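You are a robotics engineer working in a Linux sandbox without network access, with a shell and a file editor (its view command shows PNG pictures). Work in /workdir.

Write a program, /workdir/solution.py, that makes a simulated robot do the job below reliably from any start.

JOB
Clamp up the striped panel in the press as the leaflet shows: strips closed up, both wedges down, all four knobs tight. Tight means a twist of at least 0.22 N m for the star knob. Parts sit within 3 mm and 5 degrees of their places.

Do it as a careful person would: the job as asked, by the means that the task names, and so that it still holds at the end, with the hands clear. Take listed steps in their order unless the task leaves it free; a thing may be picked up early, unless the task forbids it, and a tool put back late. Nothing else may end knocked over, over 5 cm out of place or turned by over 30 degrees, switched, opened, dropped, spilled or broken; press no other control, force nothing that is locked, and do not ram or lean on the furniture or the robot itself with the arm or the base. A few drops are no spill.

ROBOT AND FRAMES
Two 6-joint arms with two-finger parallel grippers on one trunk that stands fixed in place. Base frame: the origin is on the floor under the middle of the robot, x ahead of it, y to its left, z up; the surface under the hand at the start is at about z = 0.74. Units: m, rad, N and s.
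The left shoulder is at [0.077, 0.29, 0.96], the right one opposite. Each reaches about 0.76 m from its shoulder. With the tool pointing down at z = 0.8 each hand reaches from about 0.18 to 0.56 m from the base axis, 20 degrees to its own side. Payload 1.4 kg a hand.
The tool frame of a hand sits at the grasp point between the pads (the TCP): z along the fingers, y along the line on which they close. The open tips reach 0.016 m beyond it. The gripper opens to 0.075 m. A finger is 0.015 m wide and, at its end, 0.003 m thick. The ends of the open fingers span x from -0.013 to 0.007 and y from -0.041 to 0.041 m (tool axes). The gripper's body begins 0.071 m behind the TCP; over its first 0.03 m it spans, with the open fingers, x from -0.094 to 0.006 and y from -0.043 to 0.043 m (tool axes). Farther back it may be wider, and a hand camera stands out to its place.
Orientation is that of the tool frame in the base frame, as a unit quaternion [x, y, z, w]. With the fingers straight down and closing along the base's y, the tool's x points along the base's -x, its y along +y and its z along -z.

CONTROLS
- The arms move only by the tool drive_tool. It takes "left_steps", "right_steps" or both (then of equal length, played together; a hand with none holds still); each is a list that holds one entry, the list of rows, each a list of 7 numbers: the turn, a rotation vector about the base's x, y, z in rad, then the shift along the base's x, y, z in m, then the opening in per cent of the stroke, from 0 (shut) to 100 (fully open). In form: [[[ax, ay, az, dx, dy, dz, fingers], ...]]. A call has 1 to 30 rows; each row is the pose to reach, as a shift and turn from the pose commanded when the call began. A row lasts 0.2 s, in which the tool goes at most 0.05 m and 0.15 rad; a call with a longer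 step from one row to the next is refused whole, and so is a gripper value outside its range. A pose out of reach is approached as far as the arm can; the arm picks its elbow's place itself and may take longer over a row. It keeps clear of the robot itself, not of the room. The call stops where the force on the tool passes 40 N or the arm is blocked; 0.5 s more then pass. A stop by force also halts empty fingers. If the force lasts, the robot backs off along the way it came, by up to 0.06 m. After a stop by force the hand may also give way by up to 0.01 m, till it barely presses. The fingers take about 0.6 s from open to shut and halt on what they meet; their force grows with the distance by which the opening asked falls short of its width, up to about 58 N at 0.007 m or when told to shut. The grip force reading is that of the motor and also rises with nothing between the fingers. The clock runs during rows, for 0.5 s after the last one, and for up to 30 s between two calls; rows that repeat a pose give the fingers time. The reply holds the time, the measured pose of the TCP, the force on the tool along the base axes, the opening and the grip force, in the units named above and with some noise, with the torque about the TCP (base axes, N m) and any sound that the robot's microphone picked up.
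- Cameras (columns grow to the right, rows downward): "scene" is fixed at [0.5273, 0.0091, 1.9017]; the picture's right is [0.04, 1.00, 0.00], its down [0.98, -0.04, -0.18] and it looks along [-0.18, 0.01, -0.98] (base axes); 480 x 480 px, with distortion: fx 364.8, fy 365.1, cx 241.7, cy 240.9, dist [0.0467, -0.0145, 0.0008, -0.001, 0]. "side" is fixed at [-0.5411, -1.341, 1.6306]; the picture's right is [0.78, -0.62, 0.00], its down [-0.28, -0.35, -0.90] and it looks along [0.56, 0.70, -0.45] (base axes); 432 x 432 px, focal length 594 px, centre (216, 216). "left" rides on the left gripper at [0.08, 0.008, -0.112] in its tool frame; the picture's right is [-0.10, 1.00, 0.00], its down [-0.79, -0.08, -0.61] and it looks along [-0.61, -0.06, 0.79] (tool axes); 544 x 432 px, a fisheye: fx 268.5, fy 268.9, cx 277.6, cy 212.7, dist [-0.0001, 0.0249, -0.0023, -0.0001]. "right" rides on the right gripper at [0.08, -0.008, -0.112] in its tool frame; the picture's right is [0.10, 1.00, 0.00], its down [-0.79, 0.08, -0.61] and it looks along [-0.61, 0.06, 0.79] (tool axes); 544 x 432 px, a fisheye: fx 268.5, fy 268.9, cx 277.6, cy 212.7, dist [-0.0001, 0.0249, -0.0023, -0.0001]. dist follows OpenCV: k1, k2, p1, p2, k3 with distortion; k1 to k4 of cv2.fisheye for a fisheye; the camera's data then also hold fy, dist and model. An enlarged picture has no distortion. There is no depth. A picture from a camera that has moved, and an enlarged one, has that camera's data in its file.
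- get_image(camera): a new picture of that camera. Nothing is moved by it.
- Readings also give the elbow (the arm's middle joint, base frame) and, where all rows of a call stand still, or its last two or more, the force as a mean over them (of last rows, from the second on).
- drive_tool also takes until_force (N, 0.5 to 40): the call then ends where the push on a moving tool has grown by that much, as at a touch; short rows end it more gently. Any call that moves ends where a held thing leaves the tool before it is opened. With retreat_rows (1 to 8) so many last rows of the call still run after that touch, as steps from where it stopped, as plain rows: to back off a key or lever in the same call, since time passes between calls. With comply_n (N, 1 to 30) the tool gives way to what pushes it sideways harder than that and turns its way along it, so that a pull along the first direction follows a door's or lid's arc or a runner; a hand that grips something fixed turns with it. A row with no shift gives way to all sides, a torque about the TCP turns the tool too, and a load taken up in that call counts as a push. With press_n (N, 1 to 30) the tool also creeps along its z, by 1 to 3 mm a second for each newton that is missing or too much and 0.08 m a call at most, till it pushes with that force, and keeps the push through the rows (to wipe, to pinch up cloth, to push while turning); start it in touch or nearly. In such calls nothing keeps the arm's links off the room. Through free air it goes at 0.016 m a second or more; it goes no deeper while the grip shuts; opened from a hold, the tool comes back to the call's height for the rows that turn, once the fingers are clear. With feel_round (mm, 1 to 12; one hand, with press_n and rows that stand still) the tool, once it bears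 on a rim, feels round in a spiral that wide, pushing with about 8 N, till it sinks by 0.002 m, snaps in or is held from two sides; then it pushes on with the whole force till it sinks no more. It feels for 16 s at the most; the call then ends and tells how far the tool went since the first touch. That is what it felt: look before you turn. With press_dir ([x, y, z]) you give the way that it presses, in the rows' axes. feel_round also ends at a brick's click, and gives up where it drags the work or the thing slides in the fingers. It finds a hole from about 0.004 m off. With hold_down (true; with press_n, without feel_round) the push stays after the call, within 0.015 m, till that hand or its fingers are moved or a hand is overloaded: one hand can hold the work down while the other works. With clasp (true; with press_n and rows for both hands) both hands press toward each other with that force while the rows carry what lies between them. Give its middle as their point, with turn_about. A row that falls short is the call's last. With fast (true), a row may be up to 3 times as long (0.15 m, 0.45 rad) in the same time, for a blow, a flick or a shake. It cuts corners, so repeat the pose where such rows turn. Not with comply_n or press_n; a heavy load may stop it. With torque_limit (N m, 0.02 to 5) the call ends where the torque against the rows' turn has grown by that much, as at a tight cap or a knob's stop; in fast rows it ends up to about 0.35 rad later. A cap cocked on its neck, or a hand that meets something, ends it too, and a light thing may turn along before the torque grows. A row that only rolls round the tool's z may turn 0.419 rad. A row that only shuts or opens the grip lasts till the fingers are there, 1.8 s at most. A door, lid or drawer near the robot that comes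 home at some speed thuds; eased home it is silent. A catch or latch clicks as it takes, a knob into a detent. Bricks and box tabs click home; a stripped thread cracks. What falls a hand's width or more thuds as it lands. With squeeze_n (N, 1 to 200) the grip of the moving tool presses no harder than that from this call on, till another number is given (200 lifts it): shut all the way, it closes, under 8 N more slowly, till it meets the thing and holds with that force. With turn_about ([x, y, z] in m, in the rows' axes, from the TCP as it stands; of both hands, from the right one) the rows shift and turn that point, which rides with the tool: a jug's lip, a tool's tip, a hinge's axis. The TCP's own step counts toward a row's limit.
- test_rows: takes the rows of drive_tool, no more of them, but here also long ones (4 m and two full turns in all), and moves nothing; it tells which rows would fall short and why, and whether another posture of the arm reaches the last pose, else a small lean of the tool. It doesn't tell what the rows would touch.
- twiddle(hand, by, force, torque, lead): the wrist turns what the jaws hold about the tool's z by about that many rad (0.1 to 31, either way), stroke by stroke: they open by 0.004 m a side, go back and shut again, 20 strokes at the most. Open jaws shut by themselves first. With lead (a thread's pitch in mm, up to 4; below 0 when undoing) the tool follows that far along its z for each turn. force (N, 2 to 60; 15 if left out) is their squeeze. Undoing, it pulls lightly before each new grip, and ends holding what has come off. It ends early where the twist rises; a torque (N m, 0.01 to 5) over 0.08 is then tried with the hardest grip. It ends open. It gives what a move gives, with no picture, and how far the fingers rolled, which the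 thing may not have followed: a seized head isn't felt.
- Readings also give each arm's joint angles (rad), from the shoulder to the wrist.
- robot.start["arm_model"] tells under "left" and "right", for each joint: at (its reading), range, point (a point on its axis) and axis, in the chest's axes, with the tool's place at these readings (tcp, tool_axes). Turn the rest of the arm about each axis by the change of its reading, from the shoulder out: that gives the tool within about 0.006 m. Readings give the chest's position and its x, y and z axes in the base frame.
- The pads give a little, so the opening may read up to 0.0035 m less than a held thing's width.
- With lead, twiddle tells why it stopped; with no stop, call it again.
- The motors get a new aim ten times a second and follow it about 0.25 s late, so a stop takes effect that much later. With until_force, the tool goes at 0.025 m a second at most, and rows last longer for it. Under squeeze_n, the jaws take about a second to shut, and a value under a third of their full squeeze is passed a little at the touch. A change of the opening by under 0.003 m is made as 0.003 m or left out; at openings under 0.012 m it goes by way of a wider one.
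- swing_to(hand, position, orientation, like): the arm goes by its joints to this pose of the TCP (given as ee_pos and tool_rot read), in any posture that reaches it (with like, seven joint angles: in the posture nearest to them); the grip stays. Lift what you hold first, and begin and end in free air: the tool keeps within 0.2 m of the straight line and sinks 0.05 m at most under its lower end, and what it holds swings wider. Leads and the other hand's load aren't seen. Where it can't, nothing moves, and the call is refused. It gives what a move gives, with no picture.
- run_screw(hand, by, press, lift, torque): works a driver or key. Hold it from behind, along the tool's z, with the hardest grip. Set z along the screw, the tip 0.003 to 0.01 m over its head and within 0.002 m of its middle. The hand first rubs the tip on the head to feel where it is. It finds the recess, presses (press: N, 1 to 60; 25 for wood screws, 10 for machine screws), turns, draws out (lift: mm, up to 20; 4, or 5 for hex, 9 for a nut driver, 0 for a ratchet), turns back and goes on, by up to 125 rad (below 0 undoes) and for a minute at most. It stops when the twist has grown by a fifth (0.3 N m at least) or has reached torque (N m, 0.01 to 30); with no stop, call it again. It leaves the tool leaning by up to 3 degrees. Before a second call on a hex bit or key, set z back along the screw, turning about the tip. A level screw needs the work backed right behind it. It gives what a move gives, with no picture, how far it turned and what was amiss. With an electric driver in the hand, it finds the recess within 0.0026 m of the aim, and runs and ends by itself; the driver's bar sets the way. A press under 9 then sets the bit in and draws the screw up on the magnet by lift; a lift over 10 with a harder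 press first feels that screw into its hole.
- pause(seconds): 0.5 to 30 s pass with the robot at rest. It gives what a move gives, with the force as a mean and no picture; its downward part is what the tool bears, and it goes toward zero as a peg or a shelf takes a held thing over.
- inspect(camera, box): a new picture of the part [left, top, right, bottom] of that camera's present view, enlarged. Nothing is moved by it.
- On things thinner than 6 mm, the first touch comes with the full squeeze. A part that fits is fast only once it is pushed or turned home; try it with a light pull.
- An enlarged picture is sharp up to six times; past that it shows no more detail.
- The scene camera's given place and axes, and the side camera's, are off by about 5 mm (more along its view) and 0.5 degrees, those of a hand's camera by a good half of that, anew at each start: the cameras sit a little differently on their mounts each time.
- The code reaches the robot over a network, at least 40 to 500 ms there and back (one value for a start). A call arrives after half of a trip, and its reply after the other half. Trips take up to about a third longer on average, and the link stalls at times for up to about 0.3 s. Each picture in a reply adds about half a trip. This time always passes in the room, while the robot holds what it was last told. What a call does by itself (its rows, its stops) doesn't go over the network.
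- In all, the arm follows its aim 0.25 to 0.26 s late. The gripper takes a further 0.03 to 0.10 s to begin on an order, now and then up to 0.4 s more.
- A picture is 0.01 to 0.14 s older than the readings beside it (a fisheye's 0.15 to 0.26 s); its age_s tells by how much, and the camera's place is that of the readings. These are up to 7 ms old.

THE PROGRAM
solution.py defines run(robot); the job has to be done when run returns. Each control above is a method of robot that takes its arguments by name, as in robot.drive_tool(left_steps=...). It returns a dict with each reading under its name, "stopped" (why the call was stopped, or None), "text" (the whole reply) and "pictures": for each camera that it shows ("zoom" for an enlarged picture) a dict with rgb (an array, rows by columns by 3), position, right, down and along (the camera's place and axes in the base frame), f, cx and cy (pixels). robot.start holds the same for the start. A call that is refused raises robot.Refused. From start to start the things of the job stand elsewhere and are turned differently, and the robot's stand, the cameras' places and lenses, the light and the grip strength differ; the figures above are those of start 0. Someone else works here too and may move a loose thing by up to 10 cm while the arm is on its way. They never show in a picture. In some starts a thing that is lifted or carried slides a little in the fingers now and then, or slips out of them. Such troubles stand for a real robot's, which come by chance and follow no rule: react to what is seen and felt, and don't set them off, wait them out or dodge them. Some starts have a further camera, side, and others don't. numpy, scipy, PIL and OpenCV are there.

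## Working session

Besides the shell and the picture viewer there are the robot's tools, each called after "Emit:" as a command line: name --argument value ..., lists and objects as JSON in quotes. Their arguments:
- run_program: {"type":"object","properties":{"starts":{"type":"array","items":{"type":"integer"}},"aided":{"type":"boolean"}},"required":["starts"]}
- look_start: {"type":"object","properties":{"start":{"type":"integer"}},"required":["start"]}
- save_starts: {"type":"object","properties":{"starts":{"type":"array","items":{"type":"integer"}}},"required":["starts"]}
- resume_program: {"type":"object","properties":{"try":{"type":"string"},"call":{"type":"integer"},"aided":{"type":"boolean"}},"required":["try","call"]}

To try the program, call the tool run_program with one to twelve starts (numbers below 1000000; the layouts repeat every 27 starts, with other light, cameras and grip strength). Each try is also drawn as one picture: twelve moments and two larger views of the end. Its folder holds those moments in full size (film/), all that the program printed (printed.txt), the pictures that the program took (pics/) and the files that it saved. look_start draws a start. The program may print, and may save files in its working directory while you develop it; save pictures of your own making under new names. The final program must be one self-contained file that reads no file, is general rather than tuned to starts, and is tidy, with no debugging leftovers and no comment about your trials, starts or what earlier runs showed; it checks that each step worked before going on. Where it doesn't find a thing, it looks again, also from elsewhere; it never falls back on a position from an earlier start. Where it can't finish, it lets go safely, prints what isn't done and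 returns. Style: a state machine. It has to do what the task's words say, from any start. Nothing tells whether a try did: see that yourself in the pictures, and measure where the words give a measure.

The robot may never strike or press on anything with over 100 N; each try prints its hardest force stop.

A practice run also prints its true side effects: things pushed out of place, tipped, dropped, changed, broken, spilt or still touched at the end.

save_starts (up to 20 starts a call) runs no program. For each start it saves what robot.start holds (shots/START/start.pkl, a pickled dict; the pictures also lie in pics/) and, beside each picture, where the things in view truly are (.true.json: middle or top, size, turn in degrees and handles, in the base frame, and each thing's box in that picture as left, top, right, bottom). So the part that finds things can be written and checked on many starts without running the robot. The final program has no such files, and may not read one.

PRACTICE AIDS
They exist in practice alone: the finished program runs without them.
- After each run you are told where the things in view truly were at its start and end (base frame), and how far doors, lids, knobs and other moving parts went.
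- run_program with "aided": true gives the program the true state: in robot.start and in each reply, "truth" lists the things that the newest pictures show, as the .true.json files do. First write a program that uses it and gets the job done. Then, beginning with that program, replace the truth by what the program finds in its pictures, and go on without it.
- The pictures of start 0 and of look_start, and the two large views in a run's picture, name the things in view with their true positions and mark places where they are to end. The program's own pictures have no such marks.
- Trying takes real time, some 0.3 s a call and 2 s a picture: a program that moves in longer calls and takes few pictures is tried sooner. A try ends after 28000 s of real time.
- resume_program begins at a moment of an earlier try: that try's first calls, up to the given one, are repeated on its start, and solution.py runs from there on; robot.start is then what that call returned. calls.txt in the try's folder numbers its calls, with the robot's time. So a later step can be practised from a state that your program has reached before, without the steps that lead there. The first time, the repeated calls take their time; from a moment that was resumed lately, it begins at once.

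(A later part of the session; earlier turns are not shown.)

```bash
cd /workdir; cat src/h_job.py src/k_run.py
```

```text
# ---------------------------------------------------------------- the steps of the job

# From the fence toward the robot: each strip's kind, the width of its top and its turn (a wide ash has its groove at -y).
PANEL = [("wide ash", 0.036, -1), ("narrow walnut", 0.020, -1), ("narrow ash", 0.026, -1), ("wide walnut", 0.028, -1),
         ("narrow ash", 0.026, -1), ("narrow walnut", 0.020, -1), ("wide ash", 0.036, 1)]
STRIP_X = FENCE_X - np.cumsum([width for _, width, _ in PANEL]) + [width / 2 for _, width, _ in PANEL]
PANEL_END_X = FENCE_X - sum(width for _, width, _ in PANEL)
# How far short of its place each strip is left until the wedges go in, and by how much more it may be.
SHORT = [(0.008, 0.004)] * 4 + [(0.007, 0.002), (0.0043, 0.0012), (0.0024, 0.0007)]
WEDGE_X, WEDGE_DOWN, WEDGE_SLOPE = -0.0984, 0.0228, 0.007 / 0.045
BLOCK_X, BLOCK_TOP = -0.1085, 0.047
THREAD_START, LEAD = 0.0772, 0.00125 / (2 * np.pi)
KNOB_GRIP, KNOB_OPEN, TURN_STEP = np.array([0, 0, 0.0155]), 0.052, 0.125
FREE_RUN, TIGHT = 34.0, 0.37


class Press(Cell):
    """The things that can be done at the press, each checked through a hand's camera."""

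    def __init__(self, robot):
        super().__init__(robot)
        self.placed = []

    def spare(self, kind):
        return [thing for thing in self.things if thing.kind == kind and thing not in self.placed]

    def in_press(self, kind):
        return [thing for thing in self.placed if thing.kind.endswith(kind)]

    def handiest(self):
        return sorted(self.hands, key=lambda hand: hand.parked)

    @staticmethod
    def sits(thing, goal, shift, turn):
        """Whether the thing's top lies that near to where it belongs, along and about the goal's axes."""
        top = Pose(thing.shape.high[2] * Z)
        off = top.twist_to(goal.inv @ thing.pose @ top)
        note("SITS", thing.kind, np.round(off * 1e3, 1).tolist())  #D
        return np.all(np.abs(off) <= np.r_[shift, turn])

    def accept(self, thing, goal, shift, turn):
        if not self.sits(thing, goal, shift, turn):
            raise Trouble(f"the {thing.kind} does not sit right")
        self.placed.append(thing)

    def calibrate(self, hand):
        """Find the fingers in the camera's picture, then look at the press from three sides."""
        hand.find_fingers()
        for heading, lean, x, y in ((-0.5, 0.3, -0.03, 0.06), (0.3, 0.6, 0.0, 0.0), (-1.4, 0.45, -0.07, 0.05)):
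            pose = pad_pose(self.press.pose((x, y * hand.side, 0.16)), heading * hand.side, lean)
            if hand.solve(pose) is not None:
                self.travel(hand, pose)
                self.look(hand)

    def misplaced(self):
        """Look over the finished work from both sides, and name the parts that are off their places."""
        press, off = self.press.pose, set()
        for hand in self.handiest():
            stands = (pad_pose(press((x, 0.07 * hand.side, 0.13)), -0.5 * hand.side, lean) for x in (-0.06, -0.09) for lean in (0.45, 0.3, 0.6))
            tool = next((tool for tool in stands if self.reaches(hand, tool)), None)
            if tool is None:
                continue
            self.travel(hand, tool)
            wedge = self.in_press("wedge")[hand.side > 0]
            with suppress(Trouble):
                self.sight_wedge(hand, wedge, 0.002)
            if not self.sits(wedge, self.wedge_place(hand.side), [0.003, 0.003, 0.004], [0.09] * 3):
                off.add(wedge.kind)
            off |= {thing.kind for thing, item in self.look(hand)[1].items() if thing in self.placed and item.seen > 50 and item.agree < 0.3}
        return sorted(off)

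    # ---- strips

    def lay_strip(self, k):
        """Lay the strip on the runners, short of its place: its near end goes in first, against the side rail."""
        kind, width, way = PANEL[k]
        x = min(STRIP_X[k] - (0.017 if k == len(PANEL) - 1 else 0.025), -0.04)
        hand, goal = self.fetch(self.spare(kind), self.press.pose @ Pose.flat(x, 0, RUNNER_TOP, way * np.pi / 2))
        strip = hand.held
        near = unit(((goal @ hand.grasp.inv).R[:, 0]) * [1, 1, 0])
        dipped = goal.nudged(np.r_[0.002 * Z, 0.07 * np.cross(Z, near)], goal.p + 0.068 * near)
        self.hover(hand, dipped.shifted(0.022 * Z - 0.004 * near))
        poses = [dipped.shifted(-0.004 * near), dipped.shifted(0.0025 * near), goal.shifted(0.0025 * near)]
        hand.move(*[pose @ hand.grasp.inv for pose in poses], step=0.004, learn=0)
        self.release(hand, 0.006)
        strip.pose = goal
        self.rise(hand, 0.04)
        self.measure(hand, strip, lying(0.002, 0.01))
        self.accept(strip, goal, [0.008, 0.01, 0.003], [0.12, 0.03, 0.08])

    def get_behind(self, k):
        """Bring both fingertips over the runners behind the strip; gives the hand, its pose there and with the strip home."""
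        strip, press = self.placed[k], self.press.pose
        point = np.array([STRIP_X[k] - PANEL[k][1] / 2 - 0.012, 0, RUNNER_TOP + 0.0135])
        stands = ((hand, press @ pad_pose(point, 0, lean)) for lean in (0.35, 0.5, 0.62) for hand in self.handiest())
        hand, home = next(((hand, home) for hand, home in stands if self.reaches(hand, home.shifted(0.01 * X))), (None, None))
        if hand is None:
            raise Trouble("no hand reaches the fence")
        back = STRIP_X[k] - strip.shape.high[1] - press.inv(strip.pose(strip.shape.corners))[:, 0].min()
        start = home.shifted(-(max(back, 0) + 0.008) * press.R[:, 0])
        hand.opening = 0.05
        self.travel(hand, start.shifted(0.03 * Z))
        return hand, start, home

    def strip_place(self, k, short=0.0):
        press = self.press.pose
        return press @ Pose.flat(STRIP_X[k] - short, 0, RUNNER_TOP, np.sign(wrap(self.placed[k].pose.yaw - press.yaw)) * np.pi / 2)

    def sight_strips(self, hand, k, short):
        """Measure the strip, which should lie about that far short of its place and have pushed on those ahead."""
        for j, strip in enumerate(self.placed[:k + 1]):
            strip.pose = self.strip_place(j, short if j == k else min(short, self.slack(j).mean()))
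        self.measure(hand, strip, lying(0.003, 0.01))
        note("strip", k, "short", short * 1e3, "slack", self.slack(k) * 1e3, np.array([self.slack(j).mean() for j in range(k)]) * 1e3)  #D
        return self.slack(k)

    def close_strip(self, k):
        """Push the strip onto those ahead in short strokes; the panel's last way to the fence is left to the wedges."""
        hand, start, home = self.get_behind(k)
        self.measure(hand, self.placed[k], loose(0.0015, [0.02, 0.015, 0.01]))
        if not self.sits(self.placed[k], self.strip_place(k, self.slack(k).mean()), [0.004, 0.003, 0.0035], [0.15, 0.025, 0.08]):
            return False
        hand.move(start)
        ahead, (short, leeway) = self.press.pose.R[:, 0], SHORT[k]
        aim, drag = home.shifted(-short * ahead), 0.4 * sum(strip.weight for strip in self.placed[:k])
        for _ in range(12):
            hand.move(aim, step=0.006, force=np.r_[drag * ahead, 0, 0, 0], learn=0)
            felt = max((home.p - hand.tool.p) @ ahead, 0)
            hand.move(aim.shifted(-0.012 * ahead), step=0.012, learn=0)
            right, left = self.sight_strips(hand, k, felt)
            if max(right, left) < short + leeway:
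                break
            skew_by = np.clip((right - left) / (2 * SLOT_Y), -0.015, 0.015)
            aim = aim.nudged(0.8 * np.r_[max((right + left) / 2 - short, 0) * ahead, skew_by * Z], aim(PAD))
        self.rise(hand, 0.04)
        return self.sight_strips(hand, k, (right + left) / 2).max() < short + leeway + 0.001

    def slack(self, k):
        """How far the strip lies short of its place, at the right and at the left wedge."""
        ends = self.press.pose.inv(self.placed[k].pose(np.outer([-1, 1], SLOT_Y * X)))
        return STRIP_X[k] - ends[np.argsort(ends[:, 1]), 0]

    # ---- wedges

    def wedge_place(self, side, above=0.0):
        """A wedge's pose against its block, that far above its place."""
        return self.press.pose @ Pose((WEDGE_X - WEDGE_SLOPE * above, side * SLOT_Y, WEDGE_DOWN + above))

    def wedge_height(self, wedge):
        return wedge.pose(wedge.shape.high * Z)[2] - wedge.shape.high[2] - BENCH - WEDGE_DOWN

    def sight_wedge(self, hand, wedge, doubt):
        """Measure how far the wedge stands above its place."""
        spread = loose([0.0002, 0.001, doubt], [0.015, 0.003, 0.004])
        spread[:3, 2] -= WEDGE_SLOPE * doubt * self.press.pose.R[:, 0]
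        self.measure(hand, wedge, spread, hand.box_round(wedge.middle, 180))
        return self.wedge_height(wedge)

    def set_wedge(self, side):
        """Hang the wedge's thin end into the middle of its slot and let it slide down."""
        hand, goal = self.fetch(self.spare("wedge"), self.wedge_place(side, 0.016))
        wedge = hand.held
        slack = np.clip(self.slack(len(PANEL) - 1)[int(side > 0)], 0, 0.004)
        entry = self.press.pose @ Pose(((BLOCK_X + PANEL_END_X - slack) / 2 - 0.0035, side * SLOT_Y, PANEL_TOP + 0.004))
        self.hover(hand, entry.shifted(0.012 * Z), CLOSE)
        drift = np.zeros(3)
        for attempt in range(10):
            aim = entry.shifted(-drift)
            if attempt:
                hand.move(aim.shifted(0.012 * Z) @ hand.grasp.inv, step=0.006, learn=0)
            hand.move(aim @ hand.grasp.inv, step=0.004, learn=0)
            self.look(hand, zoom=CLOSE)
            miss = ((hand.tool @ hand.grasp).p - entry.p) * [1, 1, 0]
            drift += 0.6 * miss
            note("  wedge miss", miss * 1e3, (hand.tool @ hand.grasp).twist_to(entry)[2:] * 1e3)  #D
            if np.abs(miss).max() < 0.0008 + 0.0002 * attempt:
                hand.move(aim.shifted(-0.014 * Z) @ hand.grasp.inv, step=0.004, learn=0)
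                self.look(hand, zoom=CLOSE)
                note("  wedge in", self.press.pose.inv((hand.tool @ hand.grasp).p) * 1e3)  #D
                if (hand.tool @ hand.grasp).p[2] < BENCH + BLOCK_TOP - 0.003:
                    break
        else:
            raise Trouble("a wedge does not enter its slot")
        grip = hand.grasp.inv
        self.release(hand, 0.008)
        wedge.pose = self.wedge_place(side, 0.008)
        for attempt in range(4):
            self.rise(hand, 0.025)
            place = self.wedge_place(side, self.sight_wedge(hand, wedge, 0.005))
            if self.sits(wedge, place, [0.003, 0.0014, 0.003], [0.04, 0.1, 0.06]) or attempt == 3:
                break
            self.straighten(hand, place @ grip)
            wedge.pose = place
        self.accept(wedge, place, [0.003, 0.003, 0.003], [0.08, 0.1, 0.08])

    def straighten(self, hand, tool):
        """Shut the fingers on a thing that stands loosely, which brings it into line with them, and let go again."""
        opening = hand.opening
        hand.move(tool.shifted(0.008 * Z))
        hand.arrive(tool, tool.shifted(0.008 * Z))
        hand.set_opening(0)
        hand.set_opening(opening)

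    def tap_wedge(self, wedge, height):
        """Tap the wedge down with the fingertips, a little deeper each time, until it stands no higher than that."""
        top = wedge.pose((0.001, 0, 0.045))
        poses = [Pose(top, tool_axes(heading, lean)) @ Pose((0, 0, -0.0155)) for lean in (0.45, 0.3, 0.15, 0) for heading in (0, -0.4, 0.4)]
        hand, tool = next(((hand, tool) for tool in poses for hand in self.handiest()
                           if self.reaches(hand, tool) and hand.can_push(tool, np.r_[-15 * Z, 0, 0, 0])), (None, None))
        if hand is None:
            raise Trouble("no hand can tap a wedge")
        hand.opening = 0.016
        self.travel(hand, tool.shifted(0.016 * Z))
        first = now = self.sight_wedge(hand, wedge, 0.002)
        depth = -0.001
        while now > height:
            if depth > first - now + 0.04:
                raise Trouble("a wedge does not go down")
            hand.move(tool.shifted(-depth * Z), tool.shifted(-depth * Z), tool.shifted((0.016 + now - first) * Z), step=0.008, learn=0)
            before, now = now, self.sight_wedge(hand, wedge, 0.0015)
            note("  tap", depth * 1e3, "->", now * 1e3, self.press.pose.inv(wedge.pose.p)[:2] * 1e3)  #D
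            depth += np.clip(0.3 * now, 0.0007, 0.002) * (1 if before - now < 0.002 else 0.5)
        self.rise(hand, 0.02)

    def settle_panel(self):
        """With the wedges down, the strips lie at their places for good."""
        for k, strip in enumerate(self.placed[:len(PANEL)]):
            strip.pose = self.strip_place(k, 0.0007)
        for thing in self.placed:
            thing.settled = True

    # ---- bars and knobs

    def slip_over_studs(self, hand, on_top, holes):
        """Lower the held thing's holes over the studs; if it stays on top, lift it and try a little to one side."""
        def sunk():
            return (on_top(holes) - (hand.tool @ hand.grasp)(holes))[:, 2].min()

        self.hover(hand, on_top.shifted(0.012 * Z), CLOSE)
        drift = np.zeros(3)
        for attempt in range(16):
            wanted = on_top.shifted(min(attempt // 2, 5) * 0.0002 * RANDOM.normal(size=3) * [1, 1, 0])
            aim = wanted.shifted(-drift)
            hand.move(*[aim.shifted(h * Z) @ hand.grasp.inv for h in (0.004, -0.009)], step=0.003, learn=0)
            drift += 0.35 * ((hand.tool @ hand.grasp).p - wanted.p) * [1, 1, 0]
            note("  sunk", sunk() * 1e3, hand.force)  #D
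            if sunk() > 0.0035:
                self.look(hand, zoom=CLOSE)
                note("  seen", sunk() * 1e3)  #D
                if sunk() > 0.004:
                    return
            hand.move(aim.shifted(0.012 * Z) @ hand.grasp.inv, step=0.004, learn=0)
            self.look(hand, zoom=CLOSE)
        raise Trouble(f"the {hand.held.kind} does not go over the stud")

    def set_bar(self, side):
        hand, goal = self.fetch(self.spare("bar"), self.press.pose @ Pose.flat(0, side * STUD_Y, PANEL_TOP))
        bar = hand.held
        self.slip_over_studs(hand, goal.shifted((STUD_TOP - PANEL_TOP) * Z), np.outer([-1, 1], STUD_X * X))
        hand.move(goal.shifted(0.003 * Z) @ hand.grasp.inv, step=0.004, learn=0)
        self.release(hand, 0.008)
        bar.pose = goal
        self.rise(hand, 0.04)
        self.measure(hand, bar, loose([0.001, 0.001, 0.003], [0.02, 0.02, 0.005]))
        self.accept(bar, goal, [0.004, 0.003, 0.005], [0.1, 0.04, 0.03])
        bar.pose, bar.settled = goal, True

    def start_knob(self, stud):
        hand, goal = self.fetch(self.spare("knob"), self.press.pose @ Pose(stud + THREAD_START * Z))
        knob = hand.held
        self.slip_over_studs(hand, goal.shifted((STUD_TOP - THREAD_START) * Z), np.zeros((1, 3)))
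        hand.follow([hand.q], learn=0)
        self.release(hand, 0.012)
        knob.pose = Pose.flat(*goal.p, knob.pose.yaw)
        self.rise(hand, 0.03)
        self.measure(hand, knob, loose([0.0007, 0.0007, 0.002], [0.02, 0.02, 0.3]), CLOSE)
        self.accept(knob, Pose.flat(*goal.p, knob.pose.yaw), [0.003, 0.003, 0.0035], [0.12, 0.12, 1])
        knob.pose, knob.stud, knob.settled = Pose.flat(*goal.p, knob.pose.yaw), goal.p, True

    def widest_stroke(self, knob):
        """The hand, its lean and its longest clockwise run of headings round the knob."""
        point = np.r_[knob.stud[:2], BENCH + BAR_TOP] + KNOB_GRIP

        def elbow(hand, tool):
            """The elbow's bend at that pose, or 0 where the hand does not fit."""
            q = hand.solve(tool, 0.03)
            fits = (q is not None and hand.solve(tool.shifted(0.02 * Z), 0.02) is not None and hand.trunk_gap(q) > 0.008
                    and self.clearance(tool, KNOB_OPEN, ignore=[knob], beyond=0.006) > 0.004)
            return q[2] if fits else 0

        options = []
        for hand in self.hands:
            headings = np.arctan2(*(point - shoulder(hand.side))[1::-1]) + np.arange(15, -16, -1) * TURN_STEP
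            for lean in LEANS:
                bends = np.array([elbow(hand, pad_pose(point, heading, lean)) for heading in headings])
                for least, worth in ((0.75, 1), (0.6, 0.65), (0.45, 0.3)):
                    ends = np.flatnonzero(np.diff(np.r_[0, bends > least, 0])).reshape(-1, 2)
                    worth *= (1 - 0.4 * abs(lean)) * (1 - 0.1 * hand.parked)
                    options += [((b - a - 1) * worth, hand, lean, headings[a:b]) for a, b in ends if b - a > 2]
        if not options:
            raise Trouble("no hand can turn a knob")
        note("STROKES", [(round(o[0], 1), o[1].name, o[2], len(o[3])) for o in sorted(options, key=lambda o: -o[0])[:2]])  #D
        return max(options, key=lambda option: option[0])[1:]

    def sight_knob(self, hand, knob, tool):
        """Look at the knob from over the tool's pose; gives how much higher it stands than its turns have brought it."""
        counted = knob.pose = Pose.flat(*knob.stud[:2], max(knob.stud[2] - knob.turned * LEAD, BENCH + BAR_TOP), knob.pose.yaw)
        for height in (0.02, 0.035):
            self.travel(hand, self.raised(hand, tool, height) or tool.shifted(0.02 * Z))
            if self.look(hand, {knob: np.diag([0, 0, 0.0015, 0, 0, 0.3])[:, [2, 5]]}, CLOSE)[1][knob].found:
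                break
        behind = knob.pose.p[2] - counted.p[2]
        note("knob turned", knob.turned, "seen higher by", behind * 1e3, height)  #D
        knob.pose = Pose.flat(*counted.p, knob.pose.yaw)
        return behind

    def twist_knob(self, hand, knob, tools):
        """Turn the gripped knob through the tool's poses and give the twist, in N m, that is felt at the end."""
        path, before = [hand.solve(tool, -0.04) for tool in tools], hand.tool
        try:
            hand.follow(path + path[-1:] * 3, force=np.r_[-2 * Z, 0, 0, 0], ramp=min(len(path), 2), learn=0)
        finally:
            turned = -np.unwrap([0] + [before.twist_to(tool)[5] for tool in tools[:-1] + [hand.tool]])[-1]
            knob.turned, knob.pose = knob.turned + turned, knob.pose.nudged(np.r_[0, 0, 0, 0, 0, -turned])
            knob.pose.p[2] = max(knob.stud[2] - knob.turned * LEAD, BENCH + BAR_TOP)
        return (hand.moment + np.cross(hand.tool.p - knob.pose.p, hand.force))[2]

    def screw(self, knob, until=np.inf):
        """Turn the knob in strokes until it has made that many rad or is tight; small steps near its seat."""
        hand, lean, headings = self.widest_stroke(knob)

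        def tools(headings):
            return [pad_pose(knob.pose(KNOB_GRIP), heading, lean) for heading in headings]

        def swing(first, last):
            run = headings[min(first, last):max(first, last) + 1][::1 if last > first else -1]
            hand.follow([hand.solve(tool, -0.04) for tool in tools(run)])

        at, tight, hand.opening = len(headings) // 2, 0, KNOB_OPEN
        middle, = tools([headings[at]])
        self.sight_knob(hand, knob, middle)
        hand.move(middle.shifted(0.008 * Z), step=0.005)
        hand.arrive(middle, middle.shifted(0.008 * Z))
        while knob.turned < min(until, 2 * FREE_RUN) and tight < 2:
            swing(at, 0)
            hand.set_opening(0)
            if abs(hand.width - KNOB_WIDTH + 0.0015) > 0.005:
                raise Trouble("the fingers missed a knob")
            at = 0
            while at + 1 < len(headings) and knob.turned < until and tight < 2:
                free = (FREE_RUN - knob.turned) / TURN_STEP if knob.twist < 0.15 else 0
                steps = int(max(free + 1, 3 if knob.twist < 0.15 else 2 if knob.twist < TIGHT else 1))
                felt = self.twist_knob(hand, knob, tools(headings[at + 1:at + 1 + steps]))
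                if free > 0:
                    knob.drag.append(felt)
                at, knob.twist = min(at + steps, len(headings) - 1), felt - np.clip(np.median(knob.drag), 0, 0.15)
                tight = tight + 1 + (knob.twist >= 1.5 * TIGHT) if knob.twist >= TIGHT else 0
                note("  twist", round(knob.turned, 2), round(felt, 2), round(knob.twist, 2), hand.force)  #D
            hand.set_opening(KNOB_OPEN)
        swing(at, len(headings) // 2)
        behind = self.sight_knob(hand, knob, tools([headings[len(headings) // 2]])[0])
        if behind > 0.003:
            knob.turned = max(knob.turned - behind / LEAD, 0)
            raise Trouble("a knob does not come down")
        return tight >= 2


# ---------------------------------------------------------------- the state machine

class State(Enum):
    SURVEY = auto()
    CALIBRATE = auto()
    LAY_STRIP = auto()
    CLOSE_STRIP = auto()
    SET_WEDGE = auto()
    DRIVE_WEDGES = auto()
    SET_BAR = auto()
    START_KNOB = auto()
    RUN_DOWN = auto()
    TIGHTEN = auto()
    CHECK = auto()
    RECOVER = auto()
    GIVE_UP = auto()
    END = auto()


STUDS = [np.array([e * STUD_X, s * STUD_Y, 0]) for e in (1, -1) for s in (-1, 1)]
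PATIENCE = 6


class Job(Press):
    def __init__(self, robot):
        super().__init__(robot)
        self.uncalibrated, self.closed, self.driven, self.tight = list(self.hands), 0, False, []
        self.troubles = []

    def steps_left(self):
        """The states whose work is not yet done, in their order, each with what is lacking."""
        strips, knobs = len(self.in_press("ash") + self.in_press("walnut")), self.in_press("knob")
        steps = [(self.uncalibrated, State.CALIBRATE, "finding the hands"),
                 (self.closed < strips, State.CLOSE_STRIP, "closing up the strips"),
                 (strips < len(PANEL), State.LAY_STRIP, "laying the strips"),
                 (len(self.in_press("wedge")) < 2, State.SET_WEDGE, "setting the wedges"),
                 (not self.driven, State.DRIVE_WEDGES, "pushing the wedges down"),
                 (len(self.in_press("bar")) < 2, State.SET_BAR, "laying the bars"),
                 (len(knobs) < 4, State.START_KNOB, "putting on the knobs"),
                 (any(knob.turned < FREE_RUN and knob.twist < TIGHT for knob in knobs), State.RUN_DOWN, "running the knobs down"),
                 (len(self.tight) < 8, State.TIGHTEN, "tightening the knobs"),
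                 (True, State.CHECK, "the last check")]
        return {state: work for due, state, work in steps if due}

    def on_survey(self):
        for hand in self.hands:
            if self.press is None:
                hand.park()
            self.retire(hand)
        if self.press is None:
            self.press = self.survey.find_press()
        else:
            self.survey.photograph(self.press)
        kept = [thing for thing in self.things if thing in self.placed or thing.weight and thing.pose.p[2] > BENCH + 0.006 and thing.sighted]
        self.things = [self.press] + kept + self.survey.find_loose(self.press, kept)
        note("SURVEY", [(t.kind, round(getattr(t, "quality", 0), 1)) for t in self.things if t not in kept])  #D
        note("MISSING", [kind for kind in COUNT if sum(thing.kind == kind for thing in self.things) < COUNT[kind]])  #D

    def on_calibrate(self):
        self.calibrate(self.uncalibrated[0])
        self.uncalibrated.pop(0)

    def on_lay_strip(self):
        self.lay_strip(self.closed)

    def on_close_strip(self):
        if not self.close_strip(self.closed):
            self.placed.pop()
            raise Trouble("a strip does not close up")
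        self.closed += 1

    def on_set_wedge(self):
        self.set_wedge((-1, 1)[len(self.in_press("wedge"))])

    def on_drive_wedges(self):
        for height in (0.005, 0.001):
            for wedge in self.in_press("wedge"):
                if self.wedge_height(wedge) > height:
                    self.tap_wedge(wedge, height)
        self.settle_panel()
        self.driven = True

    def on_set_bar(self):
        self.set_bar((-1, 1)[len(self.in_press("bar"))])

    def on_start_knob(self):
        self.start_knob(STUDS[len(self.in_press("knob"))])

    def on_run_down(self):
        self.screw(next(knob for knob in self.in_press("knob")[::-1] if knob.turned < FREE_RUN and knob.twist < TIGHT), FREE_RUN)

    def on_tighten(self):
        """Go round the knobs twice, since each one shifts the load on its partner."""
        knob = self.in_press("knob")[len(self.tight) % 4]
        if not self.screw(knob):
            raise Trouble("a knob does not get tight")
        self.tight.append(knob)

    def on_check(self):
        off = self.misplaced()
        for hand in self.hands:
            self.retire(hand)
        print("not done: out of place is a " + " and a ".join(off) if off else "done: strips closed up, both wedges down, all four knobs tight")
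        return State.END

    def let_go(self):
        """Put down what is still held, and free the fingers."""
        for hand in self.hands:
            if hand.held and hand.width > EMPTY:
                self.rise(hand, BENCH + 0.12 - hand.tool.p[2])
                self.put_aside(hand)
            hand.held = None
            if hand.opening < hand.width:
                hand.set_opening(hand.width + 0.012)

    def on_recover(self):
        self.let_go()
        return State.SURVEY

    def on_give_up(self):
        print(f"not done: {', '.join(self.steps_left().values())} ({self.troubles[-1]})")
        self.let_go()
        for hand in self.hands:
            self.retire(hand)
        return State.END

    def run(self, state=State.SURVEY):
        while state is not State.END:
            note("STATE", state.name, getattr(self.robot, "n", 0), getattr(self.robot, "last", {}).get("clock"))  #D
            DEV.hook(self, state)  #D
            try:
                before, after = state, getattr(self, "on_" + state.name.lower())()
                state = after or next(iter(self.steps_left()))
                if before not in (State.SURVEY, State.RECOVER):
                    self.troubles = []
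            except Trouble as trouble:
                note("TROUBLE", trouble)  #D
                self.troubles.append(trouble)
                if state is State.GIVE_UP:
                    return
                state = State.RECOVER if len(self.troubles) < PATIENCE else State.GIVE_UP


def run(robot):
    Job(robot).run()
```

```bash
cd /workdir; cat solution.py; cat dev.py; cat build.sh tr.sh ov.py; cat tmp/f2.py; cat tmp/w3.py
```

```text
import sys; sys.path.insert(0,'/workdir')
from dev import *
def run(robot):
    f='/workdir/tmp/resume.txt'; DEV.halt=open('/workdir/tmp/halt.txt').read().split(); DEV.report=['DRIVE_WEDGES','SET_BAR','CHECK']
    with suppress(Halt):
        if os.path.exists(f):
            path,*state=open(f).read().split(); os.remove(f); job=restore(robot,path); job.troubles=[]
            job.run(State[state[0]] if state else next(iter(job.steps_left())))
        else: Job(Counted(robot)).run()
import sys,pickle,time,json; sys.path.insert(0,'/workdir')
from core import *
from tools_m import *
np.set_printoptions(precision=2,suppress=True,linewidth=190,legacy="1.25")
KIND={'wide ash strip':'wide ash','narrow ash strip':'narrow ash','wide walnut strip':'wide walnut','narrow walnut strip':'narrow walnut','oak clamping bar':'bar','press wedge':'wedge','star knob':'knob'}
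def true_things(T):
    out=[]
    for t in T:
        k=KIND.get(t['name'])
        if k: out.append((k,Pose.flat(t['centre'][0],t['centre'][1],t['foot_top_z'][0],np.radians(t['yaw'])+(np.pi/2 if k=='bar' else np.pi/6 if k=='knob' else 0))))
    return out
def draw(m,k=0,scale=2,crop=None):
    v=m.views[k]; im=cv2.resize(v.rgb,None,fx=scale,fy=scale,interpolation=cv2.INTER_CUBIC)
    for item,view,P,T,w in m.groups:
        if view is v:
            for u,w_ in (v.pixels(item.local(P))+.5)*scale-.5:
                if 1<=u<im.shape[1]-1 and 0<=w_<im.shape[0]-1: im[max(int(w_+.5)-1,0):int(w_+.5)+1,int(u+.5)-1:int(u+.5)+1]=(0,255,255) if not item.rides else (255,0,255)
    return im
import os,traceback
class Counted:
    def __init__(s,robot,n=0): s._r,s.n,s.start,s.Refused=robot,n,robot.start,robot.Refused; s.last=robot.start
    def __getattr__(s,k):
        f=getattr(s._r,k)
        def g(**kw):
            s.n+=1; r=f(**kw)
            if 'clock' in r: s.last=r
            extra=[l for l in r['text'].split('\n') if any(w in l.lower() for w in ('sound','click','thud','crack','heard','stopp','short'))]
            if extra or k in('twiddle',): note('CALL',s.n,k,extra if k!='twiddle' else r['text'][:300])
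            return r
        return g
def checkpoint(job,name):
    r=job.robot; job.robot=None
    for h in job.hands: h.robot=None
    pickle.dump((job,r.n,DEV.n),open(f'ck_{name}.pkl','wb')); attach(job,r); note('CHECKPOINT',name,'call',r.n,'clock',r.last.get('clock'))
def attach(job,r):
    job.robot=r
    for h in job.hands: h.robot=r
def restore(robot,path):
    job,n,DEV.n=pickle.load(open('/workdir/runs/'+path,'rb')); attach(job,Counted(robot,n))
    for t in job.things: t.shape=SHAPES[t.kind]
    return job
def start_no(): return int(os.getcwd().split('start')[-1].split('_')[0])
def true_world(job):
    for h in job.hands: h.park()
    T=job.robot.get_image(camera='scene')['truth']; s=start_no()%27; pp=pickle.load(open('/workdir/tmp/presspos.pkl','rb'))[s]
    job.press=Thing('press',Pose.flat(.415+.05*round((pp[0]-.415)/.05),-.07+.05*round((pp[1]+.07)/.05),BENCH))
    job.things=[job.press]+[Thing(k,p@Pose.flat(0,0,0,np.pi/2) if k=='wedge' else p) for k,p in true_things(T)]
def tell(job,h,kind='star knob',near=None):
    T=job.robot.get_image(camera=h.name)['truth']; near=h.tool.p if near is None else near
    t=min([t for t in T if t['name']==kind],key=lambda t:np.linalg.norm(np.subtract(t['centre'],near)),default=None)
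    note('   TRUTH',t and {k:v for k,v in t.items() if k not in('name','size','box')})
def attach(job,r):
    job.robot=job.survey.robot=r
    for h in job.hands: h.robot=r
def checkpoint(job,name):
    r=job.robot; attach(job,None); v,job.survey.views=job.survey.views,[]; p,job.survey.plan=getattr(job.survey,'plan',None),None
    pickle.dump((job,r.n,DEV.n),open(f'ck_{name}.pkl','wb')); attach(job,r); job.survey.views,job.survey.plan=v,p
def restore(robot,path):
    job,n,DEV.n=pickle.load(open(glob.glob('/workdir/runs/'+path)[0],'rb')); attach(job,Counted(robot,n))
    for t in job.things: t.shape=SHAPES.get(t.kind,t.shape)
    return job
import glob
def hook(job,state):
    checkpoint(job,job.robot.n)
    if state is State.RECOVER:
        for h in job.hands:
            if not h.parked: job.robot.get_image(camera=h.name)
        job.robot.get_image(camera='scene')
DEV.hook=staticmethod(hook)
def rep(job,tag=''):
    T=job.robot.get_image(camera='scene').get('truth',[]); o=job.press.pose.p; o=np.array([.415+.05*round((o[0]-.415)/.05),-.07+.05*round((o[1]+.07)/.05),.74])
    note('TRUTH',tag,' '.join('%s%s'%(t['name'].split()[-1][:2],np.round((t['centre']-o)*1e3).astype(int).tolist()) for t in sorted(T,key=lambda t:(t['name'].split()[-1],-t['centre'][0])) if t['centre'][2]>.77 and abs(t['centre']-o)[:2].max()<.15).replace(', ',','))
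class Halt(Exception): pass
def hook(job,state):
    checkpoint(job,job.robot.n)
    if state is State.RECOVER:
        for h in job.hands:
            if not h.parked: job.robot.get_image(camera=h.name)
        job.robot.get_image(camera='scene')
    if state.name in getattr(DEV,'report',()): rep(job)
    if state.name in getattr(DEV,'halt',()):
        for h in job.hands: job.retire(h)
        rep(job); raise Halt
DEV.hook=staticmethod(hook)
Thing.settled=False
#!/bin/bash
cd /workdir; cat src/[a-z]_*.py > core.py
#!/bin/bash
# troubles, with the state before
grep "^STATE\|^TROUBLE\|^CALL\|^MISSING \[.\+\]\|^TRUTH\|^FETCH.*rough" /workdir/runs/$1*/notes.txt -h | sed 's/ \(st\|ba\|kn\)\[[^]]*\]//g; s/^CALL [0-9]* drive_tool \["\(left\|right\) hand out of reach.*/OOR/; /^CALL.*held thing/d; s/stopped in row [0-9]* ([a-z ]*): //; s/; the commanded.*//; s/^FETCH \([a-z]*\) .* lean \([0-9.]*\) rough.*/rough \1 \2/' | awk '/^STATE (RECOVER|SURVEY)/{next}/^STATE/{s=$2" "$3; next}{print s": "$0}' | cut -c1-${2:-130} | uniq -c | sed 's/^ *1 //; s/^ *//'
import sys,cv2,glob,numpy as np
d=glob.glob('/workdir/runs/'+sys.argv[1]+'*')[0]; H=int(sys.argv[2]); ims=[]
for a in sys.argv[3:]:
    im=cv2.imread(f'{d}/m{int(a.rstrip("zw")):03d}.jpg')
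    if a[-1]=='z' and im.shape[1]>820: im=im[:,816:]
    if a[-1]=='w': im=im[:648,:816]
    ims.append(cv2.resize(im,None,fx=H/im.shape[0],fy=H/im.shape[0],interpolation=cv2.INTER_AREA))
rows=[[]]
for im in ims:
    if sum(x.shape[1] for x in rows[-1])+im.shape[1]>1640 and rows[-1]: rows.append([])
    rows[-1].append(im)
rows=[np.hstack(r) for r in rows]; W=max(r.shape[1] for r in rows)
cv2.imwrite('/workdir/tmp/a.jpg',np.vstack([np.pad(r,((0,0),(0,W-r.shape[1]),(0,0))) for r in rows]))
import sys,re; sys.path.insert(0,'/workdir')
from dev import *
class Fake:
    start=load(0); Refused=Exception
pp=pickle.load(open('/workdir/tmp/presspos.pkl','rb'))
def world(s):
    job=Job(Fake()); job.survey.mat=faces(box(-.22,.44,-.58,.49,-1,1)+[pp[s][0],pp[s][1],0]); p=pp[s]; P=Pose.flat(.415+.05*round((p[0]-.415)/.05),-.07+.05*round((p[1]+.07)/.05),BENCH)
    job.press=Thing('press',P); T={}
    for cam in ('scene','side','left','right'):
        try: tt=truth(s,cam)
        except Exception as e: continue
        for t in tt: T[(t['name'],tuple(t.get('centre',[])))]=t
    job.things=[job.press]+[Thing(k,p@Pose.flat(0,0,0,np.pi/2) if k=='wedge' else p) for k,p in true_things(T.values())]
    lp,ly=pickle.load(open('/workdir/tmp/leaf.pkl','rb'))[s]; job.things.append(Thing('leaflet',Pose.flat(*(P.p[:2]+lp[:2]),BENCH,ly)))
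    return job
def steps(job):
    P=job.press.pose
    for k,(kind,w,ways) in enumerate(PANEL):
        yield kind,P@Pose.flat(min(STRIP_X[k]-(0.017 if k==6 else .025),-.04),0,RUNNER_TOP,ways*np.pi/2),P@Pose.flat(STRIP_X[k],0,RUNNER_TOP,ways*np.pi/2)
    for s in (-1,1): g=job.wedge_place(s,.016); yield 'wedge',g,g
    for s in (-1,1): g=P@Pose.flat(0,s*STUD_Y,PANEL_TOP); yield 'bar',g,g
    for e in (1,-1):
        for s in (-1,1): g=P@Pose.flat(e*STUD_X,s*STUD_Y,THREAD_START); yield 'knob',g,g
if __name__=='__main__':
  for s in eval(sys.argv[1]):
    job=world(s); out=[]; t0=time.time()
    for kind,goal,final in steps(job):
        things=job.spare(kind); txt=''
        try:
            for n in range(4):
                t,hold,place,end=job.plan(things,goal)
                txt+=(f"[R{hold.grip.cost:.0f}]" if hold.grip.rough else '')+f"{hold.hand.name[0]}{hold.grip.lean:.1f}"[0]+f"{hold.grip.lean*10:.0f}"+(f"({hold.cost:.0f},{end.cost:.0f})" if max(hold.cost,end.cost)>3.5 else '')
                if place is goal: break
                t.pose=place; things=[t]; txt+='>'
        except Trouble as e: txt+='FAIL'; t=things[0]
        t.pose=final; job.placed.append(t); out.append(txt)
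    print(s,' '.join(out[:7]),'|',' '.join(out[7:9]),'|',' '.join(out[9:11]),'|',' '.join(out[11:]),f'{time.time()-t0:.0f}s',flush=True)
import sys,pickle,time; sys.path.insert(0,'/workdir')
from dev import *
job,n,_=pickle.load(open(sys.argv[1],'rb')); w=job.spare('wedge')[0]; R=np.random.default_rng(0); res=[]
for h in job.hands:
  for i in range(40000):
    hd,lean,tilt,by,ht=R.uniform(-1.3,1.3),R.uniform(.9,1.4),R.uniform(-.6,.6),R.uniform(0,.01),R.uniform(.036,.05)
    tool=pad_pose(w.pose.p+[-by*np.cos(hd),-by*np.sin(hd),ht],hd,lean); tool=tool.nudged(np.r_[0,0,0,tilt*np.cross(tool.R[:,1],Z)],tool(PAD))
    q=h.solve(tool,.02)
    if q is None or h.solve(tool.shifted(.035*Z),0) is None: continue
    g=job.clearance(tool,0.046,ignore=[w],beyond=.01)
    if g>0: res.append((round(g*1e3,1),h.name,*np.round([np.degrees(hd),lean,tilt,by*1e3,ht*1e3,q[2]],2).tolist()))
print(len(res))
for r in sorted(res,key=lambda r:-r[0]+8*abs(r[4]))[:12]: print(r)
```

View /workdir/start0/pics/000_scene.png

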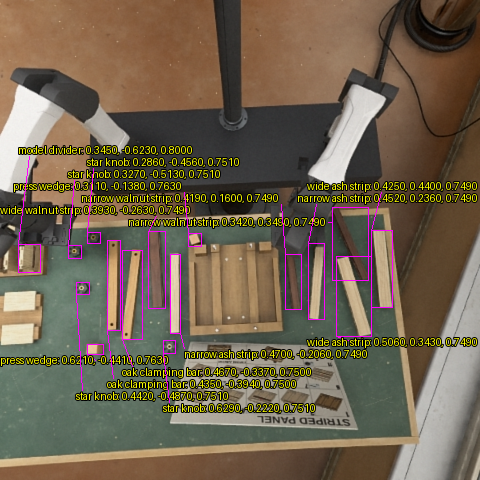

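```bash
cd /workdir; mkdir -p frozen; cat > freeze.sh <<'E'
#!/bin/bash
cd /workdir; ./build.sh; cp core.py frozen/core.py; cp tmp/main_dev.py solution.py
E
chmod +x freeze.sh
sed -i "1s#.*#import sys; sys.path.insert(0,'/workdir/frozen'); import core; sys.path.insert(0,'/workdir')#" tmp/main_dev.py; ./freeze.sh; head -3 solution.py; cat tmp/halt.txt; ls tmp/resume.txt; df -h /workdir | tail -1; du -sh runs
```

```text
import sys; sys.path.insert(0,'/workdir/frozen'); import core; sys.path.insert(0,'/workdir')
from dev import *
def run(robot):
/dev/vda        252G  4.5G   77G   6% /
2.6G	runsls: cannot access 'tmp/resume.txt': No such file or directory
```

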